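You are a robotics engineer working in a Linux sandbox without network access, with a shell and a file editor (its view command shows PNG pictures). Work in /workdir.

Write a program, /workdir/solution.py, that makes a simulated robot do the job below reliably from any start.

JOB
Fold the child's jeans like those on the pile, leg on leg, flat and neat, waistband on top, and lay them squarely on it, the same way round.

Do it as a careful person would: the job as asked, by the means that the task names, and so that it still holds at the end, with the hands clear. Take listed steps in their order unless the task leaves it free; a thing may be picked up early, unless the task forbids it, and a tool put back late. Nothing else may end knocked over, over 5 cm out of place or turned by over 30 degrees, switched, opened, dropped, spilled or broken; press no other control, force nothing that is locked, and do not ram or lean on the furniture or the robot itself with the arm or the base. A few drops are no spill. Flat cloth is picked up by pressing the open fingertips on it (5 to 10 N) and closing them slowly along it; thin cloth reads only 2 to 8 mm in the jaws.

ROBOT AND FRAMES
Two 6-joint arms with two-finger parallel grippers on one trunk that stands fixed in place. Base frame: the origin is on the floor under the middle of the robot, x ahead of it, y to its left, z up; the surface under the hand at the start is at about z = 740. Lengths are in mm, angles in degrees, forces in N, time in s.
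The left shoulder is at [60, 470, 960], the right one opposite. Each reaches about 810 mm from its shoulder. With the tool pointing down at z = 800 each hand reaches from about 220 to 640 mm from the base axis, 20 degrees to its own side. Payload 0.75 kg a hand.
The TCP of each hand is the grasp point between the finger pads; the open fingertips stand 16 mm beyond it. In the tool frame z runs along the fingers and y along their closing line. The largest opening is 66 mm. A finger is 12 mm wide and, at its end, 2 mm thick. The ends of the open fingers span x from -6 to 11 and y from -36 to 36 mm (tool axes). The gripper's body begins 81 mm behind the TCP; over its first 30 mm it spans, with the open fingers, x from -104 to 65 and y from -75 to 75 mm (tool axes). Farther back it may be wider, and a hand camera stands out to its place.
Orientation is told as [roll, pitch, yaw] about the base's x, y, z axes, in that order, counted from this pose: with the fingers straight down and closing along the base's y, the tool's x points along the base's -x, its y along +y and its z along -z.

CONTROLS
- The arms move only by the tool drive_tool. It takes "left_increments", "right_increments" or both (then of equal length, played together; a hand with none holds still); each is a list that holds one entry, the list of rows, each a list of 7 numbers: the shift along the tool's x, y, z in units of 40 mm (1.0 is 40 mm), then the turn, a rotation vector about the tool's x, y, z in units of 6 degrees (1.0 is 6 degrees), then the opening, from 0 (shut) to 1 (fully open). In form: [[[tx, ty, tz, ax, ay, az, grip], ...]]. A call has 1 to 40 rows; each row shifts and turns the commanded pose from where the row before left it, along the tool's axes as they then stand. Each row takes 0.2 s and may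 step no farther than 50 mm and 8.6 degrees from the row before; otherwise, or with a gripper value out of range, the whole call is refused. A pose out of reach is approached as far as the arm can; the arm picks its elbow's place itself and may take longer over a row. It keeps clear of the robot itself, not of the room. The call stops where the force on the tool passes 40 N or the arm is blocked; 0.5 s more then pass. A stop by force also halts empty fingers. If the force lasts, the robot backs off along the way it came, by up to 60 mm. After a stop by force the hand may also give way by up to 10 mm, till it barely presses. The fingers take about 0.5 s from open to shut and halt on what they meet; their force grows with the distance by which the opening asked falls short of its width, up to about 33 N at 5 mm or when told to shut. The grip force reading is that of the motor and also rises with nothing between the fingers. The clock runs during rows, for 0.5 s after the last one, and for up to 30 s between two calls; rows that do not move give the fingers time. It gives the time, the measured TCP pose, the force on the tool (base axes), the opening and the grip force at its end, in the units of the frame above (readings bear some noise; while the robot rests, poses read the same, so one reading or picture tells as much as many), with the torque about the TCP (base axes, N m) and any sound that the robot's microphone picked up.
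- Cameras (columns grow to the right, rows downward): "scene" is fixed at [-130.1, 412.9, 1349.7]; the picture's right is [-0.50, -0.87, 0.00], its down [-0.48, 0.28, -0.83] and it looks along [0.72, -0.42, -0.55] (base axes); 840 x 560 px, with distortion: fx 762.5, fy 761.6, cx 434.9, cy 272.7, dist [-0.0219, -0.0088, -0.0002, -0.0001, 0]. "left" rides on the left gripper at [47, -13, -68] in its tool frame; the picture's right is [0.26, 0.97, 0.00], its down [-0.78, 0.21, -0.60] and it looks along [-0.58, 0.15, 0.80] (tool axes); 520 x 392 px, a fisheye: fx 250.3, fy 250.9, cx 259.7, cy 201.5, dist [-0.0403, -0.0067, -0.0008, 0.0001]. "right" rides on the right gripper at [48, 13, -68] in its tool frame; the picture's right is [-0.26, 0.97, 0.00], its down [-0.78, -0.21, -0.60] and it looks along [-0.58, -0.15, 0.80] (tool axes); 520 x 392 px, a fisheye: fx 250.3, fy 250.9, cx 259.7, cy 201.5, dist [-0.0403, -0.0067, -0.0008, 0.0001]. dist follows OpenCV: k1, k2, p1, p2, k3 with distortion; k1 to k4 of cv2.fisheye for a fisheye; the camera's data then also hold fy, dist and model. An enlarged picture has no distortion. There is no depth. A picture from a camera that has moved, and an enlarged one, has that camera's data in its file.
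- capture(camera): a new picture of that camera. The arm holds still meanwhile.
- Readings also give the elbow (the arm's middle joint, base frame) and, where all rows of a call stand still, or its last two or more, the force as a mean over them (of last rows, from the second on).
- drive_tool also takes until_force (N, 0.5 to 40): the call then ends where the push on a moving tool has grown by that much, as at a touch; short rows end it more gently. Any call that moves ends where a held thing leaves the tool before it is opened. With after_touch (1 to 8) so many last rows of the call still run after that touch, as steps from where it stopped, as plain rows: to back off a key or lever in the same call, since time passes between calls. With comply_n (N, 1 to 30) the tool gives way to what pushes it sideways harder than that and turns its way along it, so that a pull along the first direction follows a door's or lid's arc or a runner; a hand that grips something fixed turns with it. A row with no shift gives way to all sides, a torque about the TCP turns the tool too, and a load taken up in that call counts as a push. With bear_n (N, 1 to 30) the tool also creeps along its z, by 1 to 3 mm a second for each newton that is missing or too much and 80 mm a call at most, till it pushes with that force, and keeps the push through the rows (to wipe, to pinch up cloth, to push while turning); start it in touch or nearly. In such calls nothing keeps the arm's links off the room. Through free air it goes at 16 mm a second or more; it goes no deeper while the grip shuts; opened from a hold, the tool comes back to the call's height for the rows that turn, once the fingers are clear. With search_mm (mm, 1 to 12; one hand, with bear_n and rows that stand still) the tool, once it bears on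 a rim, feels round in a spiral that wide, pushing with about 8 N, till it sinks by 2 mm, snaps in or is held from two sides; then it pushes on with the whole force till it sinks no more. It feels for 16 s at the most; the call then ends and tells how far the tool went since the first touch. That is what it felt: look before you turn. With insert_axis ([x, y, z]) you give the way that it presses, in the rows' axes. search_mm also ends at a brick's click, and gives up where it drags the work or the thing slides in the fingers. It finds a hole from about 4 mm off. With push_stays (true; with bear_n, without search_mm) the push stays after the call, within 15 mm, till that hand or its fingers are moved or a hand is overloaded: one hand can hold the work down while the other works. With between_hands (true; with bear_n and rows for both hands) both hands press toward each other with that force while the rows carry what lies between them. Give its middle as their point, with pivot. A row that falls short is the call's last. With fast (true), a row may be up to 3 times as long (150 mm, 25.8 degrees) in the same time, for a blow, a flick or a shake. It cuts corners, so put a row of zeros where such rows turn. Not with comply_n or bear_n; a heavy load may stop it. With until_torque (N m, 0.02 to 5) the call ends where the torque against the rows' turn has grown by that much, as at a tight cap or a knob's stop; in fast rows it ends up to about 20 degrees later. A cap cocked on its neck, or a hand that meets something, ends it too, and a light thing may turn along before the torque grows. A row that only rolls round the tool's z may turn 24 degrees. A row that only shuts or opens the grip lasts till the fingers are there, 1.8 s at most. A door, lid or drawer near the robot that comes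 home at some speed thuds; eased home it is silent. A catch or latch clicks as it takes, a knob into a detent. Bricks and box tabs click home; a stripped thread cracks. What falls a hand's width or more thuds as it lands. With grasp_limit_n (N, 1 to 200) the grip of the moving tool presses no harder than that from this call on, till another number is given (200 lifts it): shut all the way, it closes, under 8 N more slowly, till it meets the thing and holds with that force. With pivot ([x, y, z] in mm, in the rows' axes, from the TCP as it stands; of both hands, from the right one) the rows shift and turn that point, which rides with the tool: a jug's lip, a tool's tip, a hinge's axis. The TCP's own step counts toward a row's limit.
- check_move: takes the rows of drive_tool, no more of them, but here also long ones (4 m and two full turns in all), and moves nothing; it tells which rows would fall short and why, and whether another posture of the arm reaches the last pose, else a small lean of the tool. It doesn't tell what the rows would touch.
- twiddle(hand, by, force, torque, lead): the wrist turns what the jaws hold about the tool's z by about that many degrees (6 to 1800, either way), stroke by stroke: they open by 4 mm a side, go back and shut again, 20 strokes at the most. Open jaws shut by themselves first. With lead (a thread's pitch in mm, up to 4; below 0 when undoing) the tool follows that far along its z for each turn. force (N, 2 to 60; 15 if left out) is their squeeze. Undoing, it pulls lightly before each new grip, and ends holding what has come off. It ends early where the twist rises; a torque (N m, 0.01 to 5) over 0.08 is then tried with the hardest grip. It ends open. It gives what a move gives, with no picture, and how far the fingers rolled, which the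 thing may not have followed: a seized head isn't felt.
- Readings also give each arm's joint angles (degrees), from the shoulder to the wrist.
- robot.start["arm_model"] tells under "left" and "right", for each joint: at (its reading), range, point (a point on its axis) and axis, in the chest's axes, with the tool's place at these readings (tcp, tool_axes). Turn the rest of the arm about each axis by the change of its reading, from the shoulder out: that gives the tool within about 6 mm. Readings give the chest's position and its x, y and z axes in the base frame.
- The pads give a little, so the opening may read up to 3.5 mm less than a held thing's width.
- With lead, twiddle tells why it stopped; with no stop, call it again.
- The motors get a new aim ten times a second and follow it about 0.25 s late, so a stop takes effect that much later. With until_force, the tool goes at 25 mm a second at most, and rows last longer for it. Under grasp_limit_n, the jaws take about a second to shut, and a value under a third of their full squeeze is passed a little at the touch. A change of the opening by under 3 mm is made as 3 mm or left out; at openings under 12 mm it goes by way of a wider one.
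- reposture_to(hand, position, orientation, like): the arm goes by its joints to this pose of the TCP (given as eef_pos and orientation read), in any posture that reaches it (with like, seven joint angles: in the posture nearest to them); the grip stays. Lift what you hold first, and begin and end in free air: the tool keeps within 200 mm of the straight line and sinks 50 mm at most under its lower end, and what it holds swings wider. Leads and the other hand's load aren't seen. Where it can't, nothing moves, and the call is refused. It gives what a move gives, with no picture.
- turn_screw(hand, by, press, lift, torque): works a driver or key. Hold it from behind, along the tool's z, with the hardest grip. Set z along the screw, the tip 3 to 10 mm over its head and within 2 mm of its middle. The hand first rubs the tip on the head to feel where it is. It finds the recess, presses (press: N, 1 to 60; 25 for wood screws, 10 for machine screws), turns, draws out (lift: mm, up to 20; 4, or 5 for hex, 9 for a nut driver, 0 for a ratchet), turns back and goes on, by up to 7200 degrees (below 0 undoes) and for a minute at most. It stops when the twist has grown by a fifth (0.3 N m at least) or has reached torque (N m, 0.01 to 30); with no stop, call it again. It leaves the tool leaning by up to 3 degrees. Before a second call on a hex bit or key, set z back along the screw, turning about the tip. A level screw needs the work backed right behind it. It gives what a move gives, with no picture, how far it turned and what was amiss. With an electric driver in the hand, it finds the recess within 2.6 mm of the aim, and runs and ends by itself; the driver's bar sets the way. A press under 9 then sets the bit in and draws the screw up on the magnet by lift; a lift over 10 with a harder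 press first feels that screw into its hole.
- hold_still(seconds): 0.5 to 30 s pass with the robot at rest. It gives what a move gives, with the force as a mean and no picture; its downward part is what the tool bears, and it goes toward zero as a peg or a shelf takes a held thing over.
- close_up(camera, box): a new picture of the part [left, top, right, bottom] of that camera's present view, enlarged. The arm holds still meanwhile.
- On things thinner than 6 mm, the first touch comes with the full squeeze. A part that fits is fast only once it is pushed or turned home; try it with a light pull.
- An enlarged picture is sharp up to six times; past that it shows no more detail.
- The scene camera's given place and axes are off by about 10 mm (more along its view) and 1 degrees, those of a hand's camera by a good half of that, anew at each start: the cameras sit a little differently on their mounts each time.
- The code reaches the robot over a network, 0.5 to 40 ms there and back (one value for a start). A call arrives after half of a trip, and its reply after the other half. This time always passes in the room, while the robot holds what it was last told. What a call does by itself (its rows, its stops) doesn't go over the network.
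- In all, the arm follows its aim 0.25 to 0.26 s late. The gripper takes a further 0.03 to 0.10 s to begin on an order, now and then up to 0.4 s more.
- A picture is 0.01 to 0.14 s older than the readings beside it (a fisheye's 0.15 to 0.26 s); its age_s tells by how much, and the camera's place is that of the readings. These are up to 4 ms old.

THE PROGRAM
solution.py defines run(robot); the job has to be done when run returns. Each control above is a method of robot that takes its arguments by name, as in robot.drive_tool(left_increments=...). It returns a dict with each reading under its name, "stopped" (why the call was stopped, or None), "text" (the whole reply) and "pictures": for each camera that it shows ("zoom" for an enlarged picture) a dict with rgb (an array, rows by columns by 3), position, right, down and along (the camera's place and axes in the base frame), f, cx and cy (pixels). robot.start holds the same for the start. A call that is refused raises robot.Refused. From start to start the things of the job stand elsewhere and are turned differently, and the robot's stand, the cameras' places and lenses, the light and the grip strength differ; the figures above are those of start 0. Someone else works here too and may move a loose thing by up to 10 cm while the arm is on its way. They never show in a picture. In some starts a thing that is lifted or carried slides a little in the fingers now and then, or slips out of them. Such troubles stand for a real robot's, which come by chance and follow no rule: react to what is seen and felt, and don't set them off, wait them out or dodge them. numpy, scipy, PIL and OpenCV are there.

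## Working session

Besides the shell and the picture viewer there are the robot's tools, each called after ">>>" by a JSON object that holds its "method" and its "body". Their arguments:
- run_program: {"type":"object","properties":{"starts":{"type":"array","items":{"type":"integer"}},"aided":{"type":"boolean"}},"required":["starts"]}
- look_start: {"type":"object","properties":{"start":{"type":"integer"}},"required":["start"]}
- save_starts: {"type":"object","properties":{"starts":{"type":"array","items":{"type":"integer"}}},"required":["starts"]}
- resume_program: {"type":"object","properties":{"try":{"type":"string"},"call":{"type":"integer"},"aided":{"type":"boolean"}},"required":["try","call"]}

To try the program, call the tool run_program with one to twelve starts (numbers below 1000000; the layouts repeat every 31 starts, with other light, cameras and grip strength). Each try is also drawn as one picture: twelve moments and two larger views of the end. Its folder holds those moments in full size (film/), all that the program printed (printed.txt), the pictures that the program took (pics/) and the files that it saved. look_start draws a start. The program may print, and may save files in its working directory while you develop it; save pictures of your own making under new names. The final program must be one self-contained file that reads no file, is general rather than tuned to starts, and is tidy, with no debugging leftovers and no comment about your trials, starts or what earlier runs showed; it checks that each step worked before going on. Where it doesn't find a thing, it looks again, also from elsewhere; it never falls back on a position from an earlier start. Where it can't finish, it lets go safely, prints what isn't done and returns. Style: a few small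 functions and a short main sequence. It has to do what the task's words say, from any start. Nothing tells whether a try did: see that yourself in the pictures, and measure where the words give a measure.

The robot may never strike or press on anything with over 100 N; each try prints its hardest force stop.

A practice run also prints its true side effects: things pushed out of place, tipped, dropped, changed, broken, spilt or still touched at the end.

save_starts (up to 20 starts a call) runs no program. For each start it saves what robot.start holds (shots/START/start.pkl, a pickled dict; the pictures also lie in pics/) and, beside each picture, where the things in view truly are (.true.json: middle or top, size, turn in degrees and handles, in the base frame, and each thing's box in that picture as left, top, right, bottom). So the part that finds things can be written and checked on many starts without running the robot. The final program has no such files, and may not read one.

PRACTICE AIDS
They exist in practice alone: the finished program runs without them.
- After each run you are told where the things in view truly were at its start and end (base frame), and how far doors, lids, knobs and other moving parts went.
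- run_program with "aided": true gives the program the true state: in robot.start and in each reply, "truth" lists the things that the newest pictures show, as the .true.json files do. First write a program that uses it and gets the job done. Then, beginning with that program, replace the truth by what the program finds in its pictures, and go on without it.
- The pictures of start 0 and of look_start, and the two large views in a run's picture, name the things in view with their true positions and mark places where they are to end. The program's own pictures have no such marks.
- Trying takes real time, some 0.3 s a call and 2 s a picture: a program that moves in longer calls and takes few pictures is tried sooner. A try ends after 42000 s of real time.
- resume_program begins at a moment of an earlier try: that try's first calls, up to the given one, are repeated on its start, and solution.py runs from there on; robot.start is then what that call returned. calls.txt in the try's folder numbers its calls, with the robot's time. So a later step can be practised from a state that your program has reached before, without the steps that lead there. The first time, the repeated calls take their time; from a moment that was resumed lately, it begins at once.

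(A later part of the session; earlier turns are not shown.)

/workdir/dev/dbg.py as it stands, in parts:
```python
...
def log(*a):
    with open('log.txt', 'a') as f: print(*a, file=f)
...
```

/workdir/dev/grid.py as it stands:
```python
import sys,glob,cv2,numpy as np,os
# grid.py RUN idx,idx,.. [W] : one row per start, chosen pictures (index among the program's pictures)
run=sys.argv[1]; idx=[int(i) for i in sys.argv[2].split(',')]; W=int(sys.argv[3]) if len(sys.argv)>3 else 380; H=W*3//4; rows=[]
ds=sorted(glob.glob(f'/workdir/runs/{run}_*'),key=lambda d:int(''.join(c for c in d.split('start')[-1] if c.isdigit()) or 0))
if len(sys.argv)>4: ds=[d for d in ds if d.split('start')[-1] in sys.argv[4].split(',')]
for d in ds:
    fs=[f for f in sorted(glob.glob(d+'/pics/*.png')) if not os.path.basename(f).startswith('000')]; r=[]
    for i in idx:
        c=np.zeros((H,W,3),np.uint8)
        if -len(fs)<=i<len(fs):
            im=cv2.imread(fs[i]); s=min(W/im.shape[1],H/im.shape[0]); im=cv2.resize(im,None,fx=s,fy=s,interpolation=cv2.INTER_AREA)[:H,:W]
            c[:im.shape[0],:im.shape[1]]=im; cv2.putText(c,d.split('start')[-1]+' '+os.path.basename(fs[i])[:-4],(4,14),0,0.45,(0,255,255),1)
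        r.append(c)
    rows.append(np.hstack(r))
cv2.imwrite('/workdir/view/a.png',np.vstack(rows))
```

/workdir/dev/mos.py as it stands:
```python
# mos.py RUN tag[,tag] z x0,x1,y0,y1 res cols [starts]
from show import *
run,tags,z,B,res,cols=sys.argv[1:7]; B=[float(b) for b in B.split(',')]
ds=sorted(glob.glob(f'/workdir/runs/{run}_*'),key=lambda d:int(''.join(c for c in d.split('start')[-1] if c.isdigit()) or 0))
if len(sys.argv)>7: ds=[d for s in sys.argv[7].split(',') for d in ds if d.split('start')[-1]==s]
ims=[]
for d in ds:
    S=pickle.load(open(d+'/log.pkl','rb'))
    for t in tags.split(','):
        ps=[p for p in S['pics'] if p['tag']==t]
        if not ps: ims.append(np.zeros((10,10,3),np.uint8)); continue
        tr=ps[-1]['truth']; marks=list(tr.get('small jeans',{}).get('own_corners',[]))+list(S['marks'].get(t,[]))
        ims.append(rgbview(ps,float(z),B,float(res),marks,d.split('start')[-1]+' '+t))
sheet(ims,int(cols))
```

>>> {"method": "run_program", "body": {"starts": [0,31,62,93,124,155,186,217,15,26,14,8], "aided": true}}

```text
start 0: the program ran to its end; ended at 45 s after 45 calls; force stops 0; side effects: none; picture: runs/010_start0/film.png
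truly, at the start (base frame, mm): small jeans middle [449.0, 107.0, 744.0], its own corners (two of the hem, then the upper outer ends) [[270.0, -217.0, 749.0], [645.0, -207.0, 749.0], [568.0, 435.0, 748.0], [317.0, 428.0, 751.0]], the middle of its top edge [440.0, 432.0, 742.0], 100% lying open; folded jeans middle [424.0, -385.0, 779.0], turned -90.0 degrees; folded jeans middle [421.0, -388.0, 753.0], turned -93.0 degrees
truly, at the end (base frame, mm): small jeans middle [338.0, 105.0, 747.0], its own corners (two of the hem, then the upper outer ends) [[266.0, -212.0, 748.0], [284.0, -190.0, 761.0], [299.0, 419.0, 745.0], [334.0, 429.0, 748.0]], the middle of its top edge [424.0, 429.0, 765.0], 57% lying open; folded jeans middle [424.0, -385.0, 779.0], turned -90.0 degrees; folded jeans middle [421.0, -388.0, 753.0], turned -93.0 degrees

start 31: the program ran to its end; ended at 45 s after 45 calls; force stops 0; side effects: none; picture: runs/010_start31/film.png
truly, at the start (base frame, mm): small jeans middle [449.0, 107.0, 744.0], its own corners (two of the hem, then the upper outer ends) [[270.0, -217.0, 749.0], [645.0, -207.0, 749.0], [568.0, 435.0, 748.0], [317.0, 428.0, 751.0]], the middle of its top edge [440.0, 432.0, 742.0], 100% lying open; folded jeans middle [424.0, -385.0, 779.0], turned -90.0 degrees
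truly, at the end (base frame, mm): small jeans middle [344.0, 106.0, 749.0], its own corners (two of the hem, then the upper outer ends) [[267.0, -214.0, 749.0], [274.0, -144.0, 780.0], [317.0, 419.0, 767.0], [334.0, 428.0, 748.0]], the middle of its top edge [441.0, 422.0, 762.0], 50% lying open; folded jeans middle [424.0, -385.0, 779.0], turned -90.0 degrees; folded jeans middle [421.0, -388.0, 753.0], turned -93.0 degrees

start 62: the program ran to its end; ended at 42 s after 45 calls; force stops 0; side effects: none; picture: runs/010_start62/film.png
truly, at the start (base frame, mm): small jeans middle [449.0, 107.0, 744.0], its own corners (two of the hem, then the upper outer ends) [[270.0, -217.0, 749.0], [645.0, -207.0, 749.0], [568.0, 435.0, 748.0], [317.0, 428.0, 751.0]], the middle of its top edge [441.0, 432.0, 742.0], 100% lying open; folded jeans middle [424.0, -385.0, 779.0], turned -90.0 degrees; folded jeans middle [421.0, -388.0, 753.0], turned -93.0 degrees
truly, at the end (base frame, mm): small jeans middle [344.0, 108.0, 748.0], its own corners (two of the hem, then the upper outer ends) [[266.0, -211.0, 749.0], [301.0, -194.0, 785.0], [312.0, 421.0, 766.0], [327.0, 432.0, 748.0]], the middle of its top edge [437.0, 433.0, 760.0], 52% lying open; folded jeans middle [424.0, -385.0, 779.0], turned -90.0 degrees; folded jeans middle [421.0, -388.0, 753.0], turned -93.0 degrees

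start 93: the program ran to its end; ended at 45 s after 45 calls; force stops 0; side effects: none; picture: runs/010_start93/film.png
truly, at the start (base frame, mm): small jeans middle [449.0, 107.0, 744.0], its own corners (two of the hem, then the upper outer ends) [[270.0, -217.0, 749.0], [645.0, -207.0, 749.0], [568.0, 435.0, 748.0], [317.0, 428.0, 751.0]], the middle of its top edge [441.0, 432.0, 742.0], 100% lying open; pitcher middle [753.0, 510.0, 825.0], turned -99.0 degrees; folded jeans middle [424.0, -385.0, 779.0], turned -90.0 degrees; folded jeans middle [421.0, -388.0, 753.0], turned -93.0 degrees
truly, at the end (base frame, mm): small jeans middle [341.0, 105.0, 749.0], its own corners (two of the hem, then the upper outer ends) [[267.0, -216.0, 749.0], [364.0, -152.0, 748.0], [291.0, 420.0, 748.0], [332.0, 427.0, 748.0]], the middle of its top edge [418.0, 426.0, 766.0], 52% lying open; folded jeans middle [424.0, -385.0, 779.0], turned -90.0 degrees; folded jeans middle [421.0, -388.0, 753.0], turned -93.0 degrees

start 124: the program ran to its end; ended at 45 s after 45 calls; force stops 0; side effects: none; picture: runs/010_start124/film.png
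truly, at the start (base frame, mm): small jeans middle [449.0, 107.0, 744.0], its own corners (two of the hem, then the upper outer ends) [[270.0, -217.0, 749.0], [645.0, -207.0, 749.0], [568.0, 435.0, 748.0], [317.0, 428.0, 751.0]], the middle of its top edge [440.0, 432.0, 742.0], 100% lying open; pitcher middle [753.0, 510.0, 825.0], turned -99.0 degrees; folded jeans middle [424.0, -385.0, 779.0], turned -90.0 degrees
truly, at the end (base frame, mm): small jeans middle [351.0, 106.0, 748.0], its own corners (two of the hem, then the upper outer ends) [[267.0, -213.0, 749.0], [303.0, -189.0, 756.0], [323.0, 404.0, 752.0], [334.0, 429.0, 750.0]], the middle of its top edge [447.0, 429.0, 756.0], 52% lying open; folded jeans middle [424.0, -385.0, 779.0], turned -90.0 degrees; folded jeans middle [421.0, -388.0, 753.0], turned -93.0 degrees

start 155: the program ran to its end; ended at 46 s after 45 calls; force stops 0; side effects: none; picture: runs/010_start155/film.png
truly, at the start (base frame, mm): small jeans middle [449.0, 107.0, 744.0], its own corners (two of the hem, then the upper outer ends) [[270.0, -217.0, 749.0], [645.0, -207.0, 749.0], [568.0, 435.0, 748.0], [317.0, 428.0, 751.0]], the middle of its top edge [441.0, 432.0, 742.0], 100% lying open; pitcher middle [753.0, 510.0, 825.0], turned -99.0 degrees; folded jeans middle [424.0, -385.0, 779.0], turned -90.0 degrees; folded jeans middle [421.0, -388.0, 753.0], turned -93.0 degrees
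truly, at the end (base frame, mm): small jeans middle [347.0, 105.0, 748.0], its own corners (two of the hem, then the upper outer ends) [[267.0, -214.0, 749.0], [293.0, -185.0, 757.0], [313.0, 413.0, 765.0], [331.0, 429.0, 748.0]], the middle of its top edge [439.0, 429.0, 761.0], 51% lying open; folded jeans middle [424.0, -385.0, 779.0], turned -90.0 degrees; folded jeans middle [421.0, -388.0, 753.0], turned -93.0 degrees

start 186: the program ran to its end; ended at 44 s after 45 calls; force stops 0; side effects: none; picture: runs/010_start186/film.png
truly, at the start (base frame, mm): small jeans middle [449.0, 107.0, 744.0], its own corners (two of the hem, then the upper outer ends) [[270.0, -217.0, 749.0], [645.0, -207.0, 749.0], [568.0, 435.0, 748.0], [317.0, 428.0, 751.0]], the middle of its top edge [440.0, 432.0, 742.0], 100% lying open
truly, at the end (base frame, mm): small jeans middle [343.0, 106.0, 751.0], its own corners (two of the hem, then the upper outer ends) [[269.0, -211.0, 749.0], [269.0, -150.0, 775.0], [339.0, 406.0, 765.0], [328.0, 431.0, 749.0]], the middle of its top edge [443.0, 424.0, 759.0], 50% lying open; folded jeans middle [424.0, -385.0, 779.0], turned -90.0 degrees; folded jeans middle [421.0, -388.0, 753.0], turned -93.0 degrees

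start 217: the program ran to its end; ended at 50 s after 185 calls; force stops 0; side effects: none; picture: runs/010_start217/film.png
truly, at the start (base frame, mm): small jeans middle [449.0, 107.0, 744.0], its own corners (two of the hem, then the upper outer ends) [[270.0, -217.0, 749.0], [645.0, -207.0, 749.0], [568.0, 435.0, 748.0], [317.0, 428.0, 751.0]], the middle of its top edge [441.0, 432.0, 742.0], 100% lying open; folded jeans middle [424.0, -385.0, 779.0], turned -90.0 degrees; folded jeans middle [421.0, -388.0, 753.0], turned -93.0 degrees
truly, at the end (base frame, mm): small jeans middle [342.0, 104.0, 747.0], its own corners (two of the hem, then the upper outer ends) [[266.0, -213.0, 748.0], [291.0, -197.0, 759.0], [302.0, 418.0, 747.0], [331.0, 429.0, 748.0]], the middle of its top edge [428.0, 429.0, 764.0], 54% lying open; folded jeans middle [424.0, -385.0, 779.0], turned -90.0 degrees; folded jeans middle [421.0, -388.0, 753.0], turned -93.0 degrees

start 15: the program ran to its end; ended at 44 s after 45 calls; force stops 0; side effects: none; picture: runs/010_start15/film.png
truly, at the start (base frame, mm): small jeans middle [555.0, 94.0, 744.0], its own corners (two of the hem, then the upper outer ends) [[332.0, -202.0, 749.0], [705.0, -245.0, 749.0], [718.0, 402.0, 748.0], [468.0, 430.0, 751.0]], the middle of its top edge [591.0, 417.0, 742.0], 100% lying open
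truly, at the end (base frame, mm): small jeans middle [446.0, 108.0, 748.0], its own corners (two of the hem, then the upper outer ends) [[329.0, -198.0, 748.0], [324.0, -165.0, 762.0], [460.0, 420.0, 775.0], [486.0, 430.0, 748.0]], the middle of its top edge [586.0, 413.0, 764.0], 54% lying open; folded jeans middle [557.0, -367.0, 779.0], turned -100.0 degrees; folded jeans middle [552.0, -376.0, 753.0], turned -102.0 degrees

start 26: the program ran to its end; ended at 44 s after 45 calls; force stops 0; side effects: none; picture: runs/010_start26/film.png
truly, at the start (base frame, mm): small jeans middle [371.0, 66.0, 745.0], its own corners (two of the hem, then the upper outer ends) [[186.0, -254.0, 749.0], [556.0, -254.0, 750.0], [498.0, 390.0, 748.0], [247.0, 389.0, 751.0]], the middle of its top edge [370.0, 391.0, 742.0], 100% lying open; pitcher middle [703.0, 510.0, 825.0], turned -99.0 degrees; folded jeans middle [378.0, -348.0, 780.0], turned -74.0 degrees; folded jeans middle [371.0, -357.0, 753.0], turned -77.0 degrees
truly, at the end (base frame, mm): small jeans middle [271.0, 67.0, 749.0], its own corners (two of the hem, then the upper outer ends) [[184.0, -251.0, 749.0], [210.0, -227.0, 759.0], [256.0, 362.0, 753.0], [261.0, 390.0, 750.0]], the middle of its top edge [377.0, 389.0, 755.0], 51% lying open; folded jeans middle [379.0, -348.0, 779.0], turned -75.0 degrees; folded jeans middle [371.0, -357.0, 753.0], turned -77.0 degrees

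start 14: the program ran to its end; ended at 44 s after 45 calls; force stops 0; side effects: none; picture: runs/010_start14/film.png
truly, at the start (base frame, mm): small jeans middle [505.0, 129.0, 744.0], its own corners (two of the hem, then the upper outer ends) [[341.0, -203.0, 749.0], [715.0, -176.0, 749.0], [609.0, 462.0, 748.0], [358.0, 443.0, 751.0]], the middle of its top edge [482.0, 453.0, 742.0], 100% lying open
truly, at the end (base frame, mm): small jeans middle [408.0, 122.0, 749.0], its own corners (two of the hem, then the upper outer ends) [[337.0, -199.0, 749.0], [350.0, -163.0, 777.0], [389.0, 430.0, 780.0], [377.0, 446.0, 749.0]], the middle of its top edge [500.0, 446.0, 750.0], 51% lying open; folded jeans middle [496.0, -405.0, 779.0], turned -118.0 degrees; folded jeans middle [489.0, -410.0, 753.0], turned -120.0 degrees

start 8: the program ran to its end; ended at 44 s after 45 calls; force stops 0; side effects: none; picture: runs/010_start8/film.png
truly, at the start (base frame, mm): small jeans middle [400.0, 178.0, 744.0], its own corners (two of the hem, then the upper outer ends) [[253.0, -162.0, 749.0], [626.0, -116.0, 749.0], [487.0, 516.0, 748.0], [238.0, 484.0, 751.0]], the middle of its top edge [361.0, 501.0, 742.0], 100% lying open; folded jeans middle [351.0, -308.0, 779.0], turned -78.0 degrees; pitcher middle [703.0, 560.0, 825.0], turned -99.0 degrees; folded jeans middle [343.0, -316.0, 753.0], turned -81.0 degrees
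truly, at the end (base frame, mm): small jeans middle [287.0, 165.0, 747.0], its own corners (two of the hem, then the upper outer ends) [[248.0, -156.0, 748.0], [288.0, -129.0, 779.0], [202.0, 469.0, 746.0], [255.0, 489.0, 748.0]], the middle of its top edge [326.0, 494.0, 767.0], 57% lying open; folded jeans middle [351.0, -308.0, 779.0], turned -78.0 degrees; folded jeans middle [343.0, -316.0, 753.0], turned -81.0 degrees; soap bar middle [712.0, -460.0, 754.0], turned -88.0 degrees
```

```bash
cd /workdir/dev && python3 mos.py 010 after 752 150,560,-300,520 1.4 3
```

```text
(no output)
```

View /workdir/view/a.png

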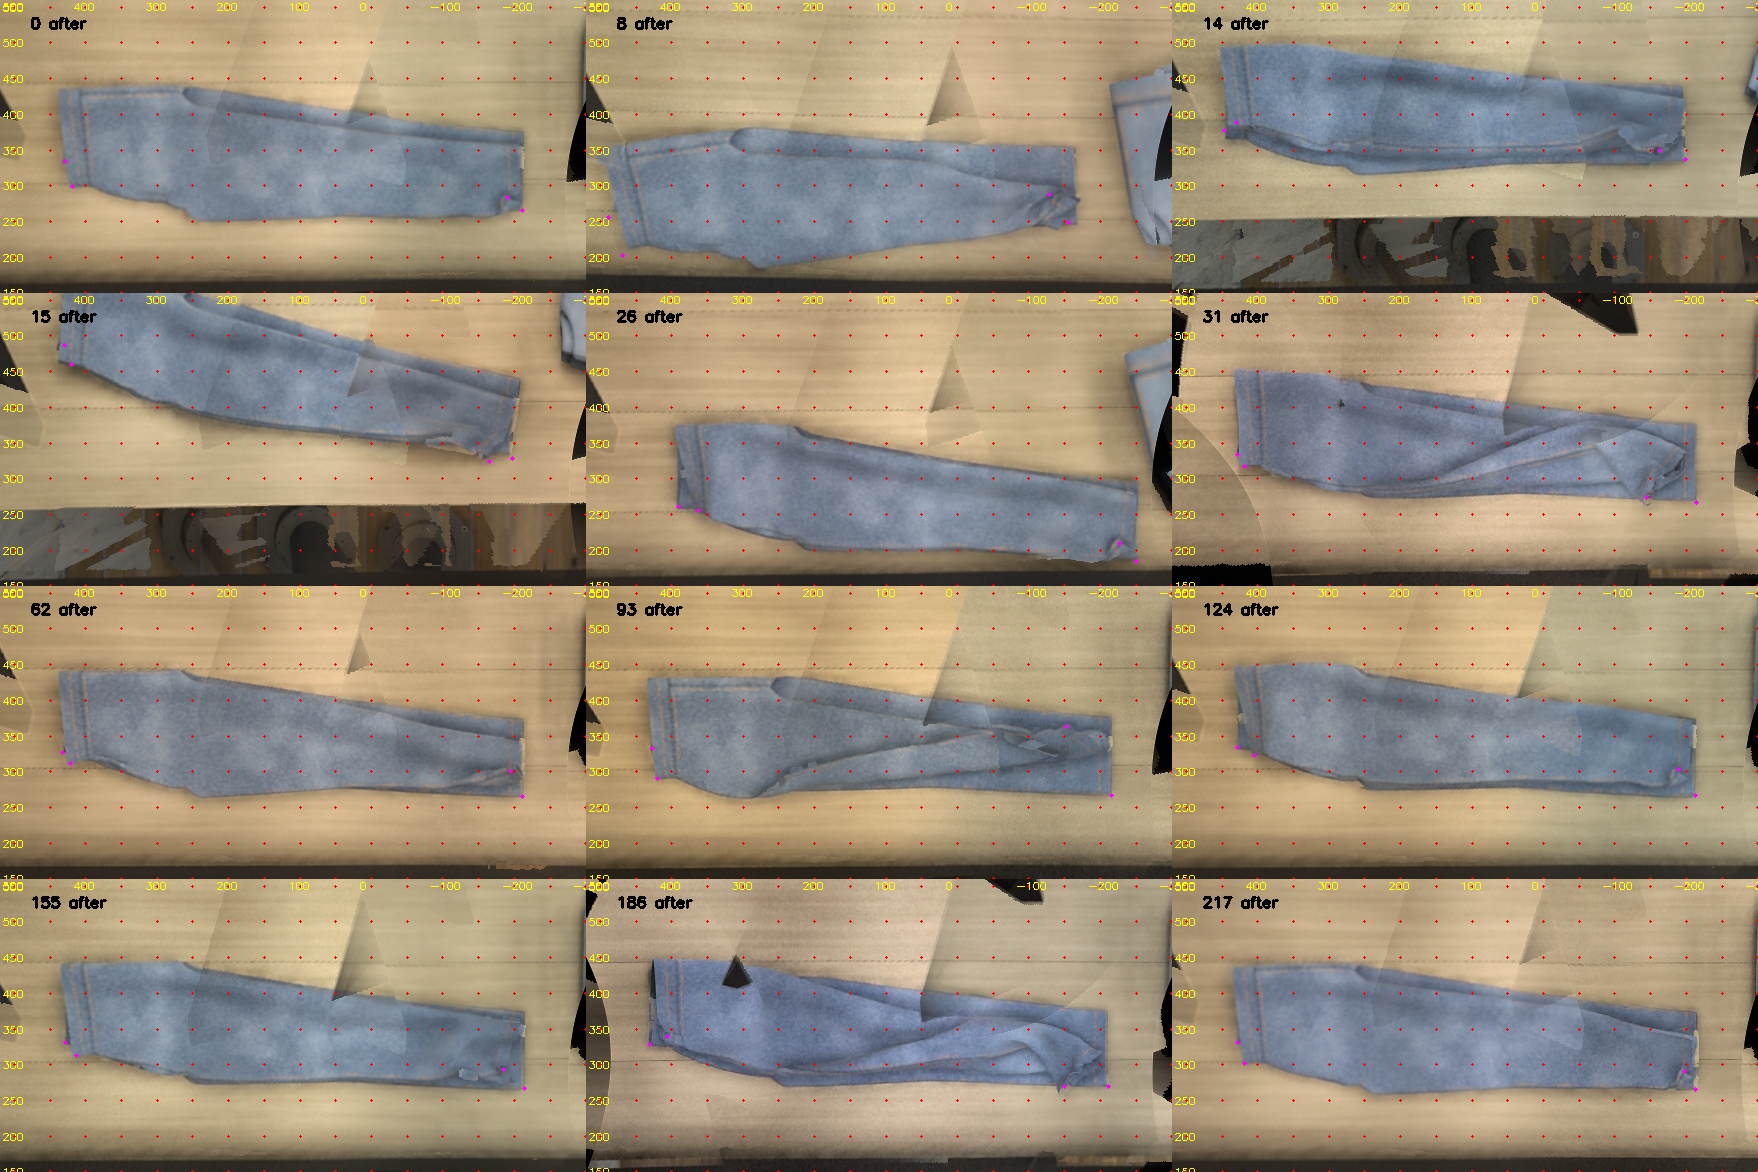

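```bash
cd /workdir && sed -n '/== grasp/,/== after/p' runs/010_start0/log.txt | cut -c1-170; for s in 31 62 93 124 155 186 217 15 26 14 8; do echo "--- $s $(grep -E '^(left|right) \(' runs/010_start$s/log.txt | tr '\n' ' ')"; sed -n '/== grasp/,/== release/p' runs/010_start$s/log.txt | grep '^#' | sed -n '7,10p;15,16p' | awk '{printf "%s %s %s | ",$2,$3,$NF}'; echo; grep '!!' runs/010_start$s/log.txt | cut -c1-160; done; python3 - <<'E'
import pickle,re
M=pickle.load(open('runs/010_start217/log.pkl','rb'))['map']
print(M[0]); print(M[20]); print(M[-3])
E
python3 dev/grid.py 010 15,17,19,22,20,21 300 0,155,217,8
```

```text
== grasp
#21 t=22.0 l goal=[609, 316, 770] off=[3, 0, 7] ang=[-0.2 -0.3  0.5] F=[0, 0, 2] w=65.9 
#21 t=22.0 r goal=[628, -193, 770] off=[0, 4, 9] ang=[ 0.9 -0.1  0. ] F=[3, 2, 1] w=65.9 
#22 t=22.8 l goal=[606, 315, 763] off=[4, 1, 6] ang=[-0.4 -0.4  0.6] F=[3, 0, 3] w=65.9 
#22 t=22.8 r goal=[628, -197, 761] off=[0, 6, 8] ang=[ 1.  -0.4  0.2] F=[2, 1, 1] w=65.9 
      truth own [[270, -217, 749], [648, -205, 749], [569, 435, 748], [317, 428, 751]] box [[648, -205], [569, 435], [317, 428], [270, -217]] top 759.0 neck [441.0, 432.0
#25 t=24.0 l goal=[606, 315, 730] off=[4, 0, 14] ang=[-0.2 -0.8  0.2] F=[-4, 2, 13] w=65.9 
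#25 t=24.0 r goal=[628, -197, 728] off=[4, 6, 19] ang=[ 1.3 -1.1 -0.2] F=[-10, -6, 13] w=65.9 
      truth own [[266, -213, 749], [616, -173, 749], [586, 427, 747], [335, 427, 751]] box [[595, -205], [586, 427], [335, 427], [266, -213]] top 771.0 neck [458.0, 430.0
#26 t=26.3 l goal=[574, 305, 730] off=[12, 0, 14] ang=[-0.3 -1.8 -0.1] F=[12, -2, 12] w=3.3 
#26 t=26.3 r goal=[604, -174, 728] off=[12, 2, 19] ang=[ 1.6 -1.6 -0.4] F=[8, 2, 11] w=5.2 
#27 t=27.4 l goal=[574, 305, 730] off=[11, -1, 14] ang=[-0.3 -1.8 -0.1] F=[12, -2, 12] w=3.3 
#27 t=27.4 r goal=[604, -174, 728] off=[12, 2, 19] ang=[ 1.6 -1.6 -0.4] F=[6, 1, 11] w=5.2 
== arc
      truth own [[266, -213, 749], [455, -162, 845], [502, 404, 857], [334, 428, 751]] box [[452, -188], [502, 406], [334, 428], [266, -213]] top 875.0 neck [458.0, 430.0
#30 t=30.8 l goal=[446, 294, 871] off=[0, 1, -12] ang=[0.8 1.5 0.6] F=[7, -4, -2] w=3.3 
#30 t=30.8 r goal=[456, -165, 854] off=[-2, 1, -12] ang=[-0.4  1.3 -0.4] F=[6, 6, -2] w=4.8 
      truth own [[266, -212, 749], [310, -169, 776], [299, 416, 753], [334, 429, 748]] box [[436, 430], [299, 416], [266, -212], [374, -214]] top 798.0 neck [426.0, 429.0
#32 t=33.8 l goal=[314, 298, 765] off=[6, -2, 7] ang=[-0.4 -0.8  0.3] F=[1, -1, 2] w=3.3 
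#32 t=33.8 r goal=[309, -177, 765] off=[4, 4, 8] ang=[ 0.8 -0.6 -0.2] F=[1, 2, 3] w=4.8 
      truth own [[266, -212, 749], [307, -171, 768], [300, 418, 750], [334, 429, 748]] box [[437, 430], [300, 418], [266, -212], [374, -214]] top 790.0 neck [427.0, 429.0
#33 t=34.6 l goal=[308, 300, 758] off=[7, -2, 7] ang=[-0.5 -0.9  0.6] F=[1, -2, 1] w=3.3 
#33 t=34.6 r goal=[304, -181, 757] off=[5, 6, 8] ang=[ 1.1 -0.8 -0.2] F=[1, 2, 2] w=5.2 
== release
      truth own [[266, -212, 749], [290, -183, 762], [299, 419, 745], [334, 429, 748]] box [[436, 430], [299, 419], [266, -212], [374, -214]] top 774.0 neck [424.0, 429.0
#37 t=35.9 l goal=[308, 300, 758] off=[5, -1, 5] ang=[-0.3 -0.7  0.3] F=[1, -1, 3] w=65.9 
#37 t=35.9 r goal=[304, -181, 757] off=[4, 5, 7] ang=[ 1.  -0.7 -0.1] F=[-1, -1, 1] w=65.9 
      truth own [[266, -212, 748], [284, -190, 761], [299, 419, 745], [334, 429, 748]] box [[436, 430], [299, 419], [266, -212], [374, -214]] top 765.0 neck [424.0, 429.0
#38 t=37.0 l goal=[308, 300, 838] off=[-1, 4, -9] ang=[1.  1.1 0.2] F=[0, -1, -4] w=65.9 
#38 t=37.0 r goal=[304, -181, 837] off=[-3, -2, -7] ang=[-0.6  0.8  0.1] F=[0, -1, -3] w=65.9 
== after
--- 31 left (130, 132, 18, np.float64(-70.6646758616065), 0) right (602, 140, -90, np.float64(1.3353241383935028), 8) 
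t=26.1 l w=4.6 | t=26.1 r w=4.9 | t=27.2 l w=4.6 | t=27.2 r w=4.9 | t=36.6 l w=2.3 | t=36.6 r w=4.6 | 
   !! right hand out of reach, approached as far as the arm can: row 6 (row 6: joint 6 at its end (1 is at the shoulder); short by 2.0 mm and 4.0 degrees)
--- 62 left (60, 105, 18, np.float64(-70.6646758616065), 0) right (590, 150, -30, np.float64(61.3353241383935), 24) 
t=26.2 l w=3.5 | t=26.2 r w=5.5 | t=27.3 l w=3.5 | t=27.3 r w=5.5 | t=32.4 l w=3.2 | t=32.4 r w=5.2 | 
--- 93 left (175, 140, 0, np.float64(-88.6646758616065), 14) right (585, 128, -45, np.float64(46.3353241383935), 14) 
t=27.0 l w=6.0 | t=27.0 r w=4.6 | t=28.1 l w=6.0 | t=28.1 r w=4.6 | t=35.1 l w=4.3 | t=35.1 r w=4.6 | 
--- 124 left (130, 132, 18, np.float64(-70.6646758616065), 0) right (605, 148, -45, np.float64(46.3353241383935), 16) 
t=26.4 l w=5.4 | t=26.4 r w=5.1 | t=27.5 l w=5.4 | t=27.5 r w=5.1 | t=34.5 l w=2.4 | t=34.5 r w=4.9 | 
--- 155 left (130, 132, 18, np.float64(-70.6646758616065), 0) right (605, 148, -45, np.float64(46.3353241383935), 16) 
t=27.7 l w=2.5 | t=27.7 r w=4.7 | t=28.9 l w=2.5 | t=28.9 r w=4.7 | t=35.9 l w=2.5 | t=35.9 r w=4.3 | 
--- 186 left (35, 90, 45, np.float64(-43.6646758616065), 0) right (602, 150, -90, np.float64(1.3353241383935028), 10) 
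t=25.4 l w=7.0 | t=25.4 r w=6.2 | t=26.5 l w=7.0 | t=26.5 r w=6.2 | t=35.6 l w=4.2 | t=35.6 r w=3.4 | 
   !! right hand out of reach, approached as far as the arm can: row 6 (row 6: joint 6 at its end (1 is at the shoulder); short by 2.0 mm and 3.0 degrees)
--- 217 left (130, 140, 18, np.float64(-70.6646758616065), 0) right (612, 155, -45, np.float64(46.3353241383935), 18) 
t=31.2 l w=3.6 | t=31.2 r w=4.0 | t=32.4 l w=3.6 | t=32.4 r w=4.0 | t=39.6 l w=3.1 | t=39.6 r w=4.0 | 
--- 15 left (130, 132, 53, np.float64(-43.644849108761505), 40) right (605, 148, -45, np.float64(38.355150891238495), 28) 
t=25.6 l w=2.9 | t=25.6 r w=5.1 | t=26.8 l w=2.9 | t=26.8 r w=5.1 | t=33.8 l w=2.6 | t=33.8 r w=2.2 | 
--- 26 left (130, 132, 18, np.float64(-72.13355635370593), 0) right (605, 148, -45, np.float64(44.86644364629407), 0) 
t=26.2 l w=2.4 | t=26.2 r w=5.2 | t=27.3 l w=2.4 | t=27.3 r w=5.2 | t=34.2 l w=2.4 | t=34.2 r w=4.9 | 
--- 14 left (130, 132, 18, np.float64(-68.03490557874309), 16) right (605, 148, -50, np.float64(43.965094421256914), 40) 
t=25.7 l w=3.6 | t=25.7 r w=5.2 | t=26.9 l w=3.6 | t=26.9 r w=5.2 | t=33.8 l w=2.1 | t=33.8 r w=2.9 | 
--- 8 left (130, 132, 18, np.float64(-65.12894285301928), 0) right (605, 148, -45, np.float64(51.87105714698071), 24) 
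t=25.6 l w=4.3 | t=25.6 r w=3.9 | t=26.7 l w=4.3 | t=26.7 r w=3.9 | t=33.9 l w=3.9 | t=33.9 r w=3.9 | 
('left', 150, -90, -20, "left hand would fall short: row 3 (row 3: the arm would meet the robot's body; short by 110.0 mm and 0.0 degrees; no clear posture reaches the last pose from here)")
('left', 300, -90, 20, "left hand would fall short: row 3 (row 3: the arm would meet the robot's body; short by 177.0 mm and 0.0 degrees; no clear posture reaches the last pose from here)")
('scoop', 100, 40, -90, 'right hand would fall short: row 1, 2, 3 (row 1: the arm is stretched; short by 122.0 mm and 30.0 degrees; no clear posture reaches the last pose from here)')
```

View /workdir/view/a.png

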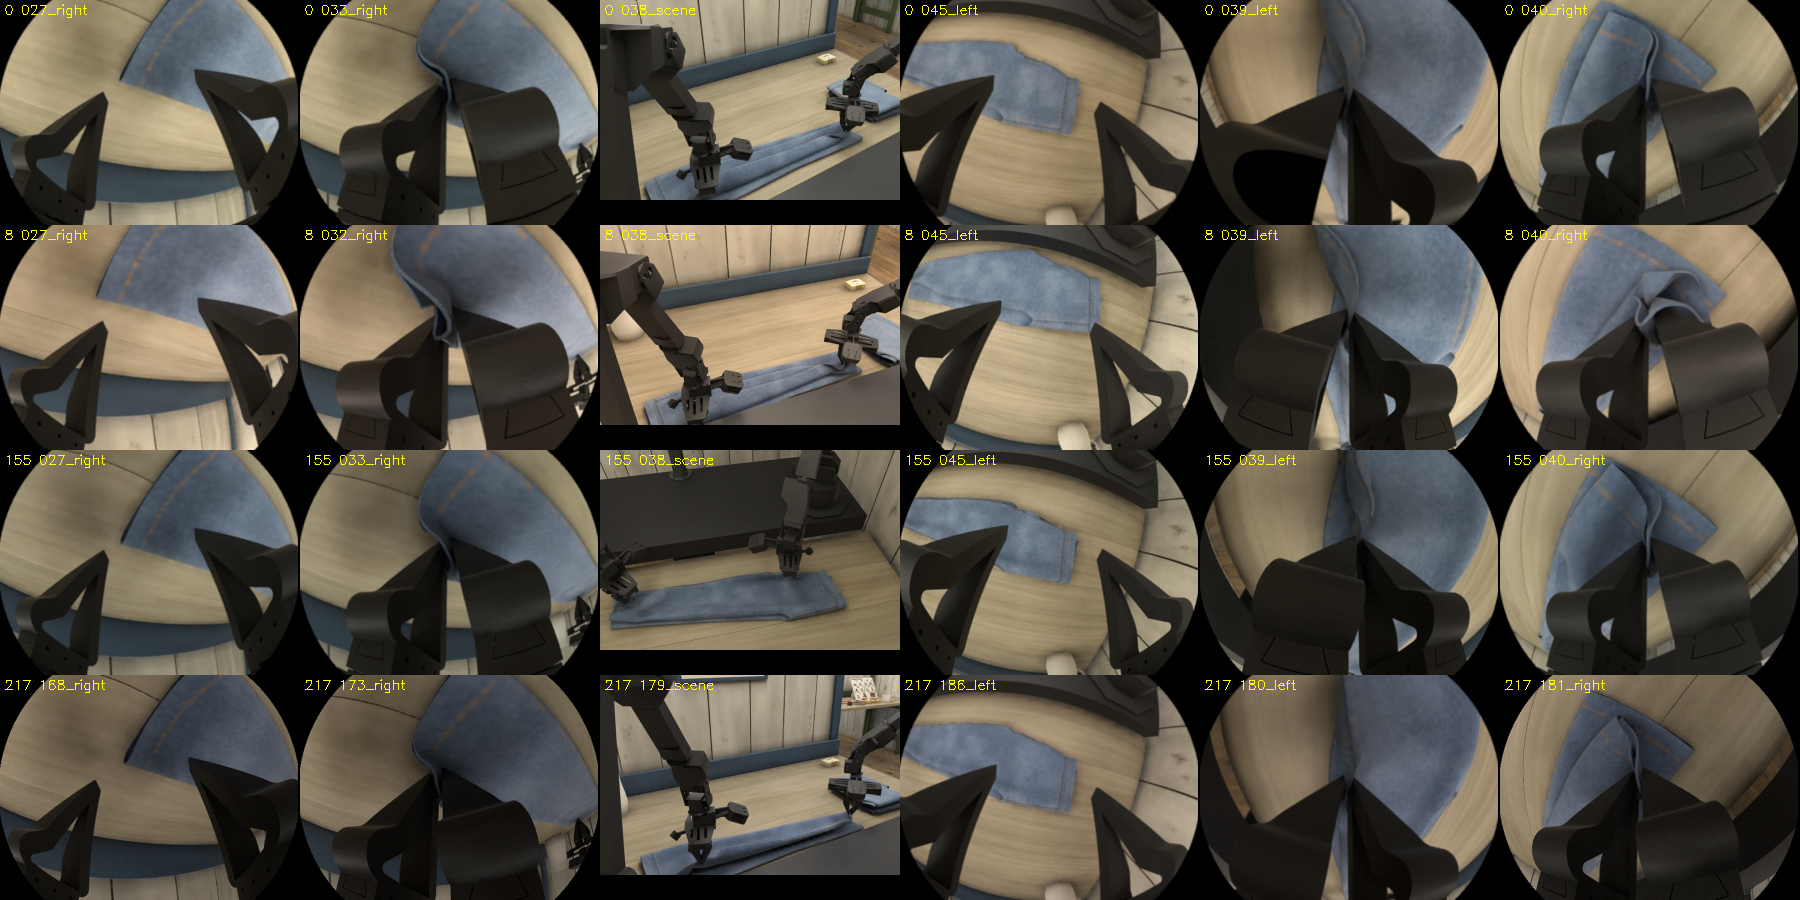

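```bash
cd /workdir && python3 - <<'E'
import pickle,re
M=pickle.load(open('runs/010_start217/log.pkl','rb'))['map']
from collections import defaultdict
T=defaultdict(list)
for h,y,a,b,t in M:
    m=re.search(r'fall short: row ([\d, ]+) \(row (\d): (.*?); short by ([\d.]+)',t)
    x0=200 if h=='scoop' else 100
    T[(h,y,b)].append(f"{a}:"+('ok' if not m else (f"{x0+float(m[4]):.0f}{'' if 'body' in m[3] else m[3][:9]}" if m[2]=='3' else 'r'+m[2]+m[3][-9:])))
for k,v in T.items(): print(k,' '.join(v))
E
python3 - <<'E'
import cv2,numpy as np,glob
fs=[sorted(glob.glob(f'/workdir/runs/010_start{s}/pics/*_scene.png'))[-1] for s in (155,124,31,14)]
ims=[cv2.imread(f) for f in fs]
cv2.imwrite('/workdir/view/a.png',np.vstack([np.hstack(ims[:2]),np.hstack(ims[2:])]))
E
```

```text
('left', 150, -20) -90:210 -45:208 0:179 45:208 90:210 135:211
('left', 150, 0) -90:234 -45:236 0:201 45:234 90:232 135:r1shoulder)
('left', 150, 20) -90:277 -45:267 0:268 45:267 90:322joint 6 a 135:r1shoulder)
('left', 300, -20) -90:210 -45:208 0:180 45:208 90:210 135:210
('left', 300, 0) -90:234 -45:236 0:201 45:234 90:232 135:239joint 6 a
('left', 300, 20) -90:277 -45:267 0:268 45:267 90:332joint 6 a 135:r1shoulder)
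('left', 420, -20) -90:210 -45:208 0:180 45:208 90:210 135:210
('left', 420, 0) -90:238 -45:236 0:220 45:236 90:239 135:257
('left', 420, 20) -90:277 -45:267 0:268 45:299joint 6 a 90:332joint 6 a 135:380joint 6 a
('right', -400, -20) -90:211 -45:209 0:179 45:209 90:211 135:211
('right', -400, 0) -90:236 -45:236 0:203 45:237 90:235 135:238
('right', -400, 20) -90:332joint 6 a -45:277joint 6 a 0:270 45:270 90:278 135:274
('right', -220, -20) -90:211 -45:208 0:182 45:208 90:211 135:211
('right', -220, 0) -90:234 -45:236 0:202 45:236 90:234 135:238
('right', -220, 20) -90:331joint 6 a -45:267 0:266 45:267 90:277 135:273
('right', -60, -20) -90:211 -45:208 0:183 45:208 90:211 135:211
('right', -60, 0) -90:234 -45:236 0:202 45:236 90:234 135:237
('right', -60, 20) -90:307joint 6 a -45:266 0:262 45:266 90:276 135:271
('scoop', -200, 90) 0:321 20:r2s posture 40:r2s posture 60:r2shoulder)
('scoop', -200, -90) 0:r2shoulder) 20:r2shoulder) 40:r2s posture 60:254
('scoop', -100, 90) 0:316 20:321 40:334 60:r2shoulder)
('scoop', -100, -90) 0:r2shoulder) 20:r2shoulder) 40:r2s posture 60:280joint 4 a
('scoop', 0, 90) 0:r1shoulder) 20:r1stretched 40:r1stretched 60:r1stretched
('scoop', 0, -90) 0:r1stretched 20:r1stretched 40:r1stretched 60:r1stretched
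('scoop', 100, 90) 0:r1stretched 20:r1stretched 40:r1stretched 60:r1stretched
('scoop', 100, -90) 0:r1stretched 20:r1stretched 40:r1stretched 60:r1stretched
```

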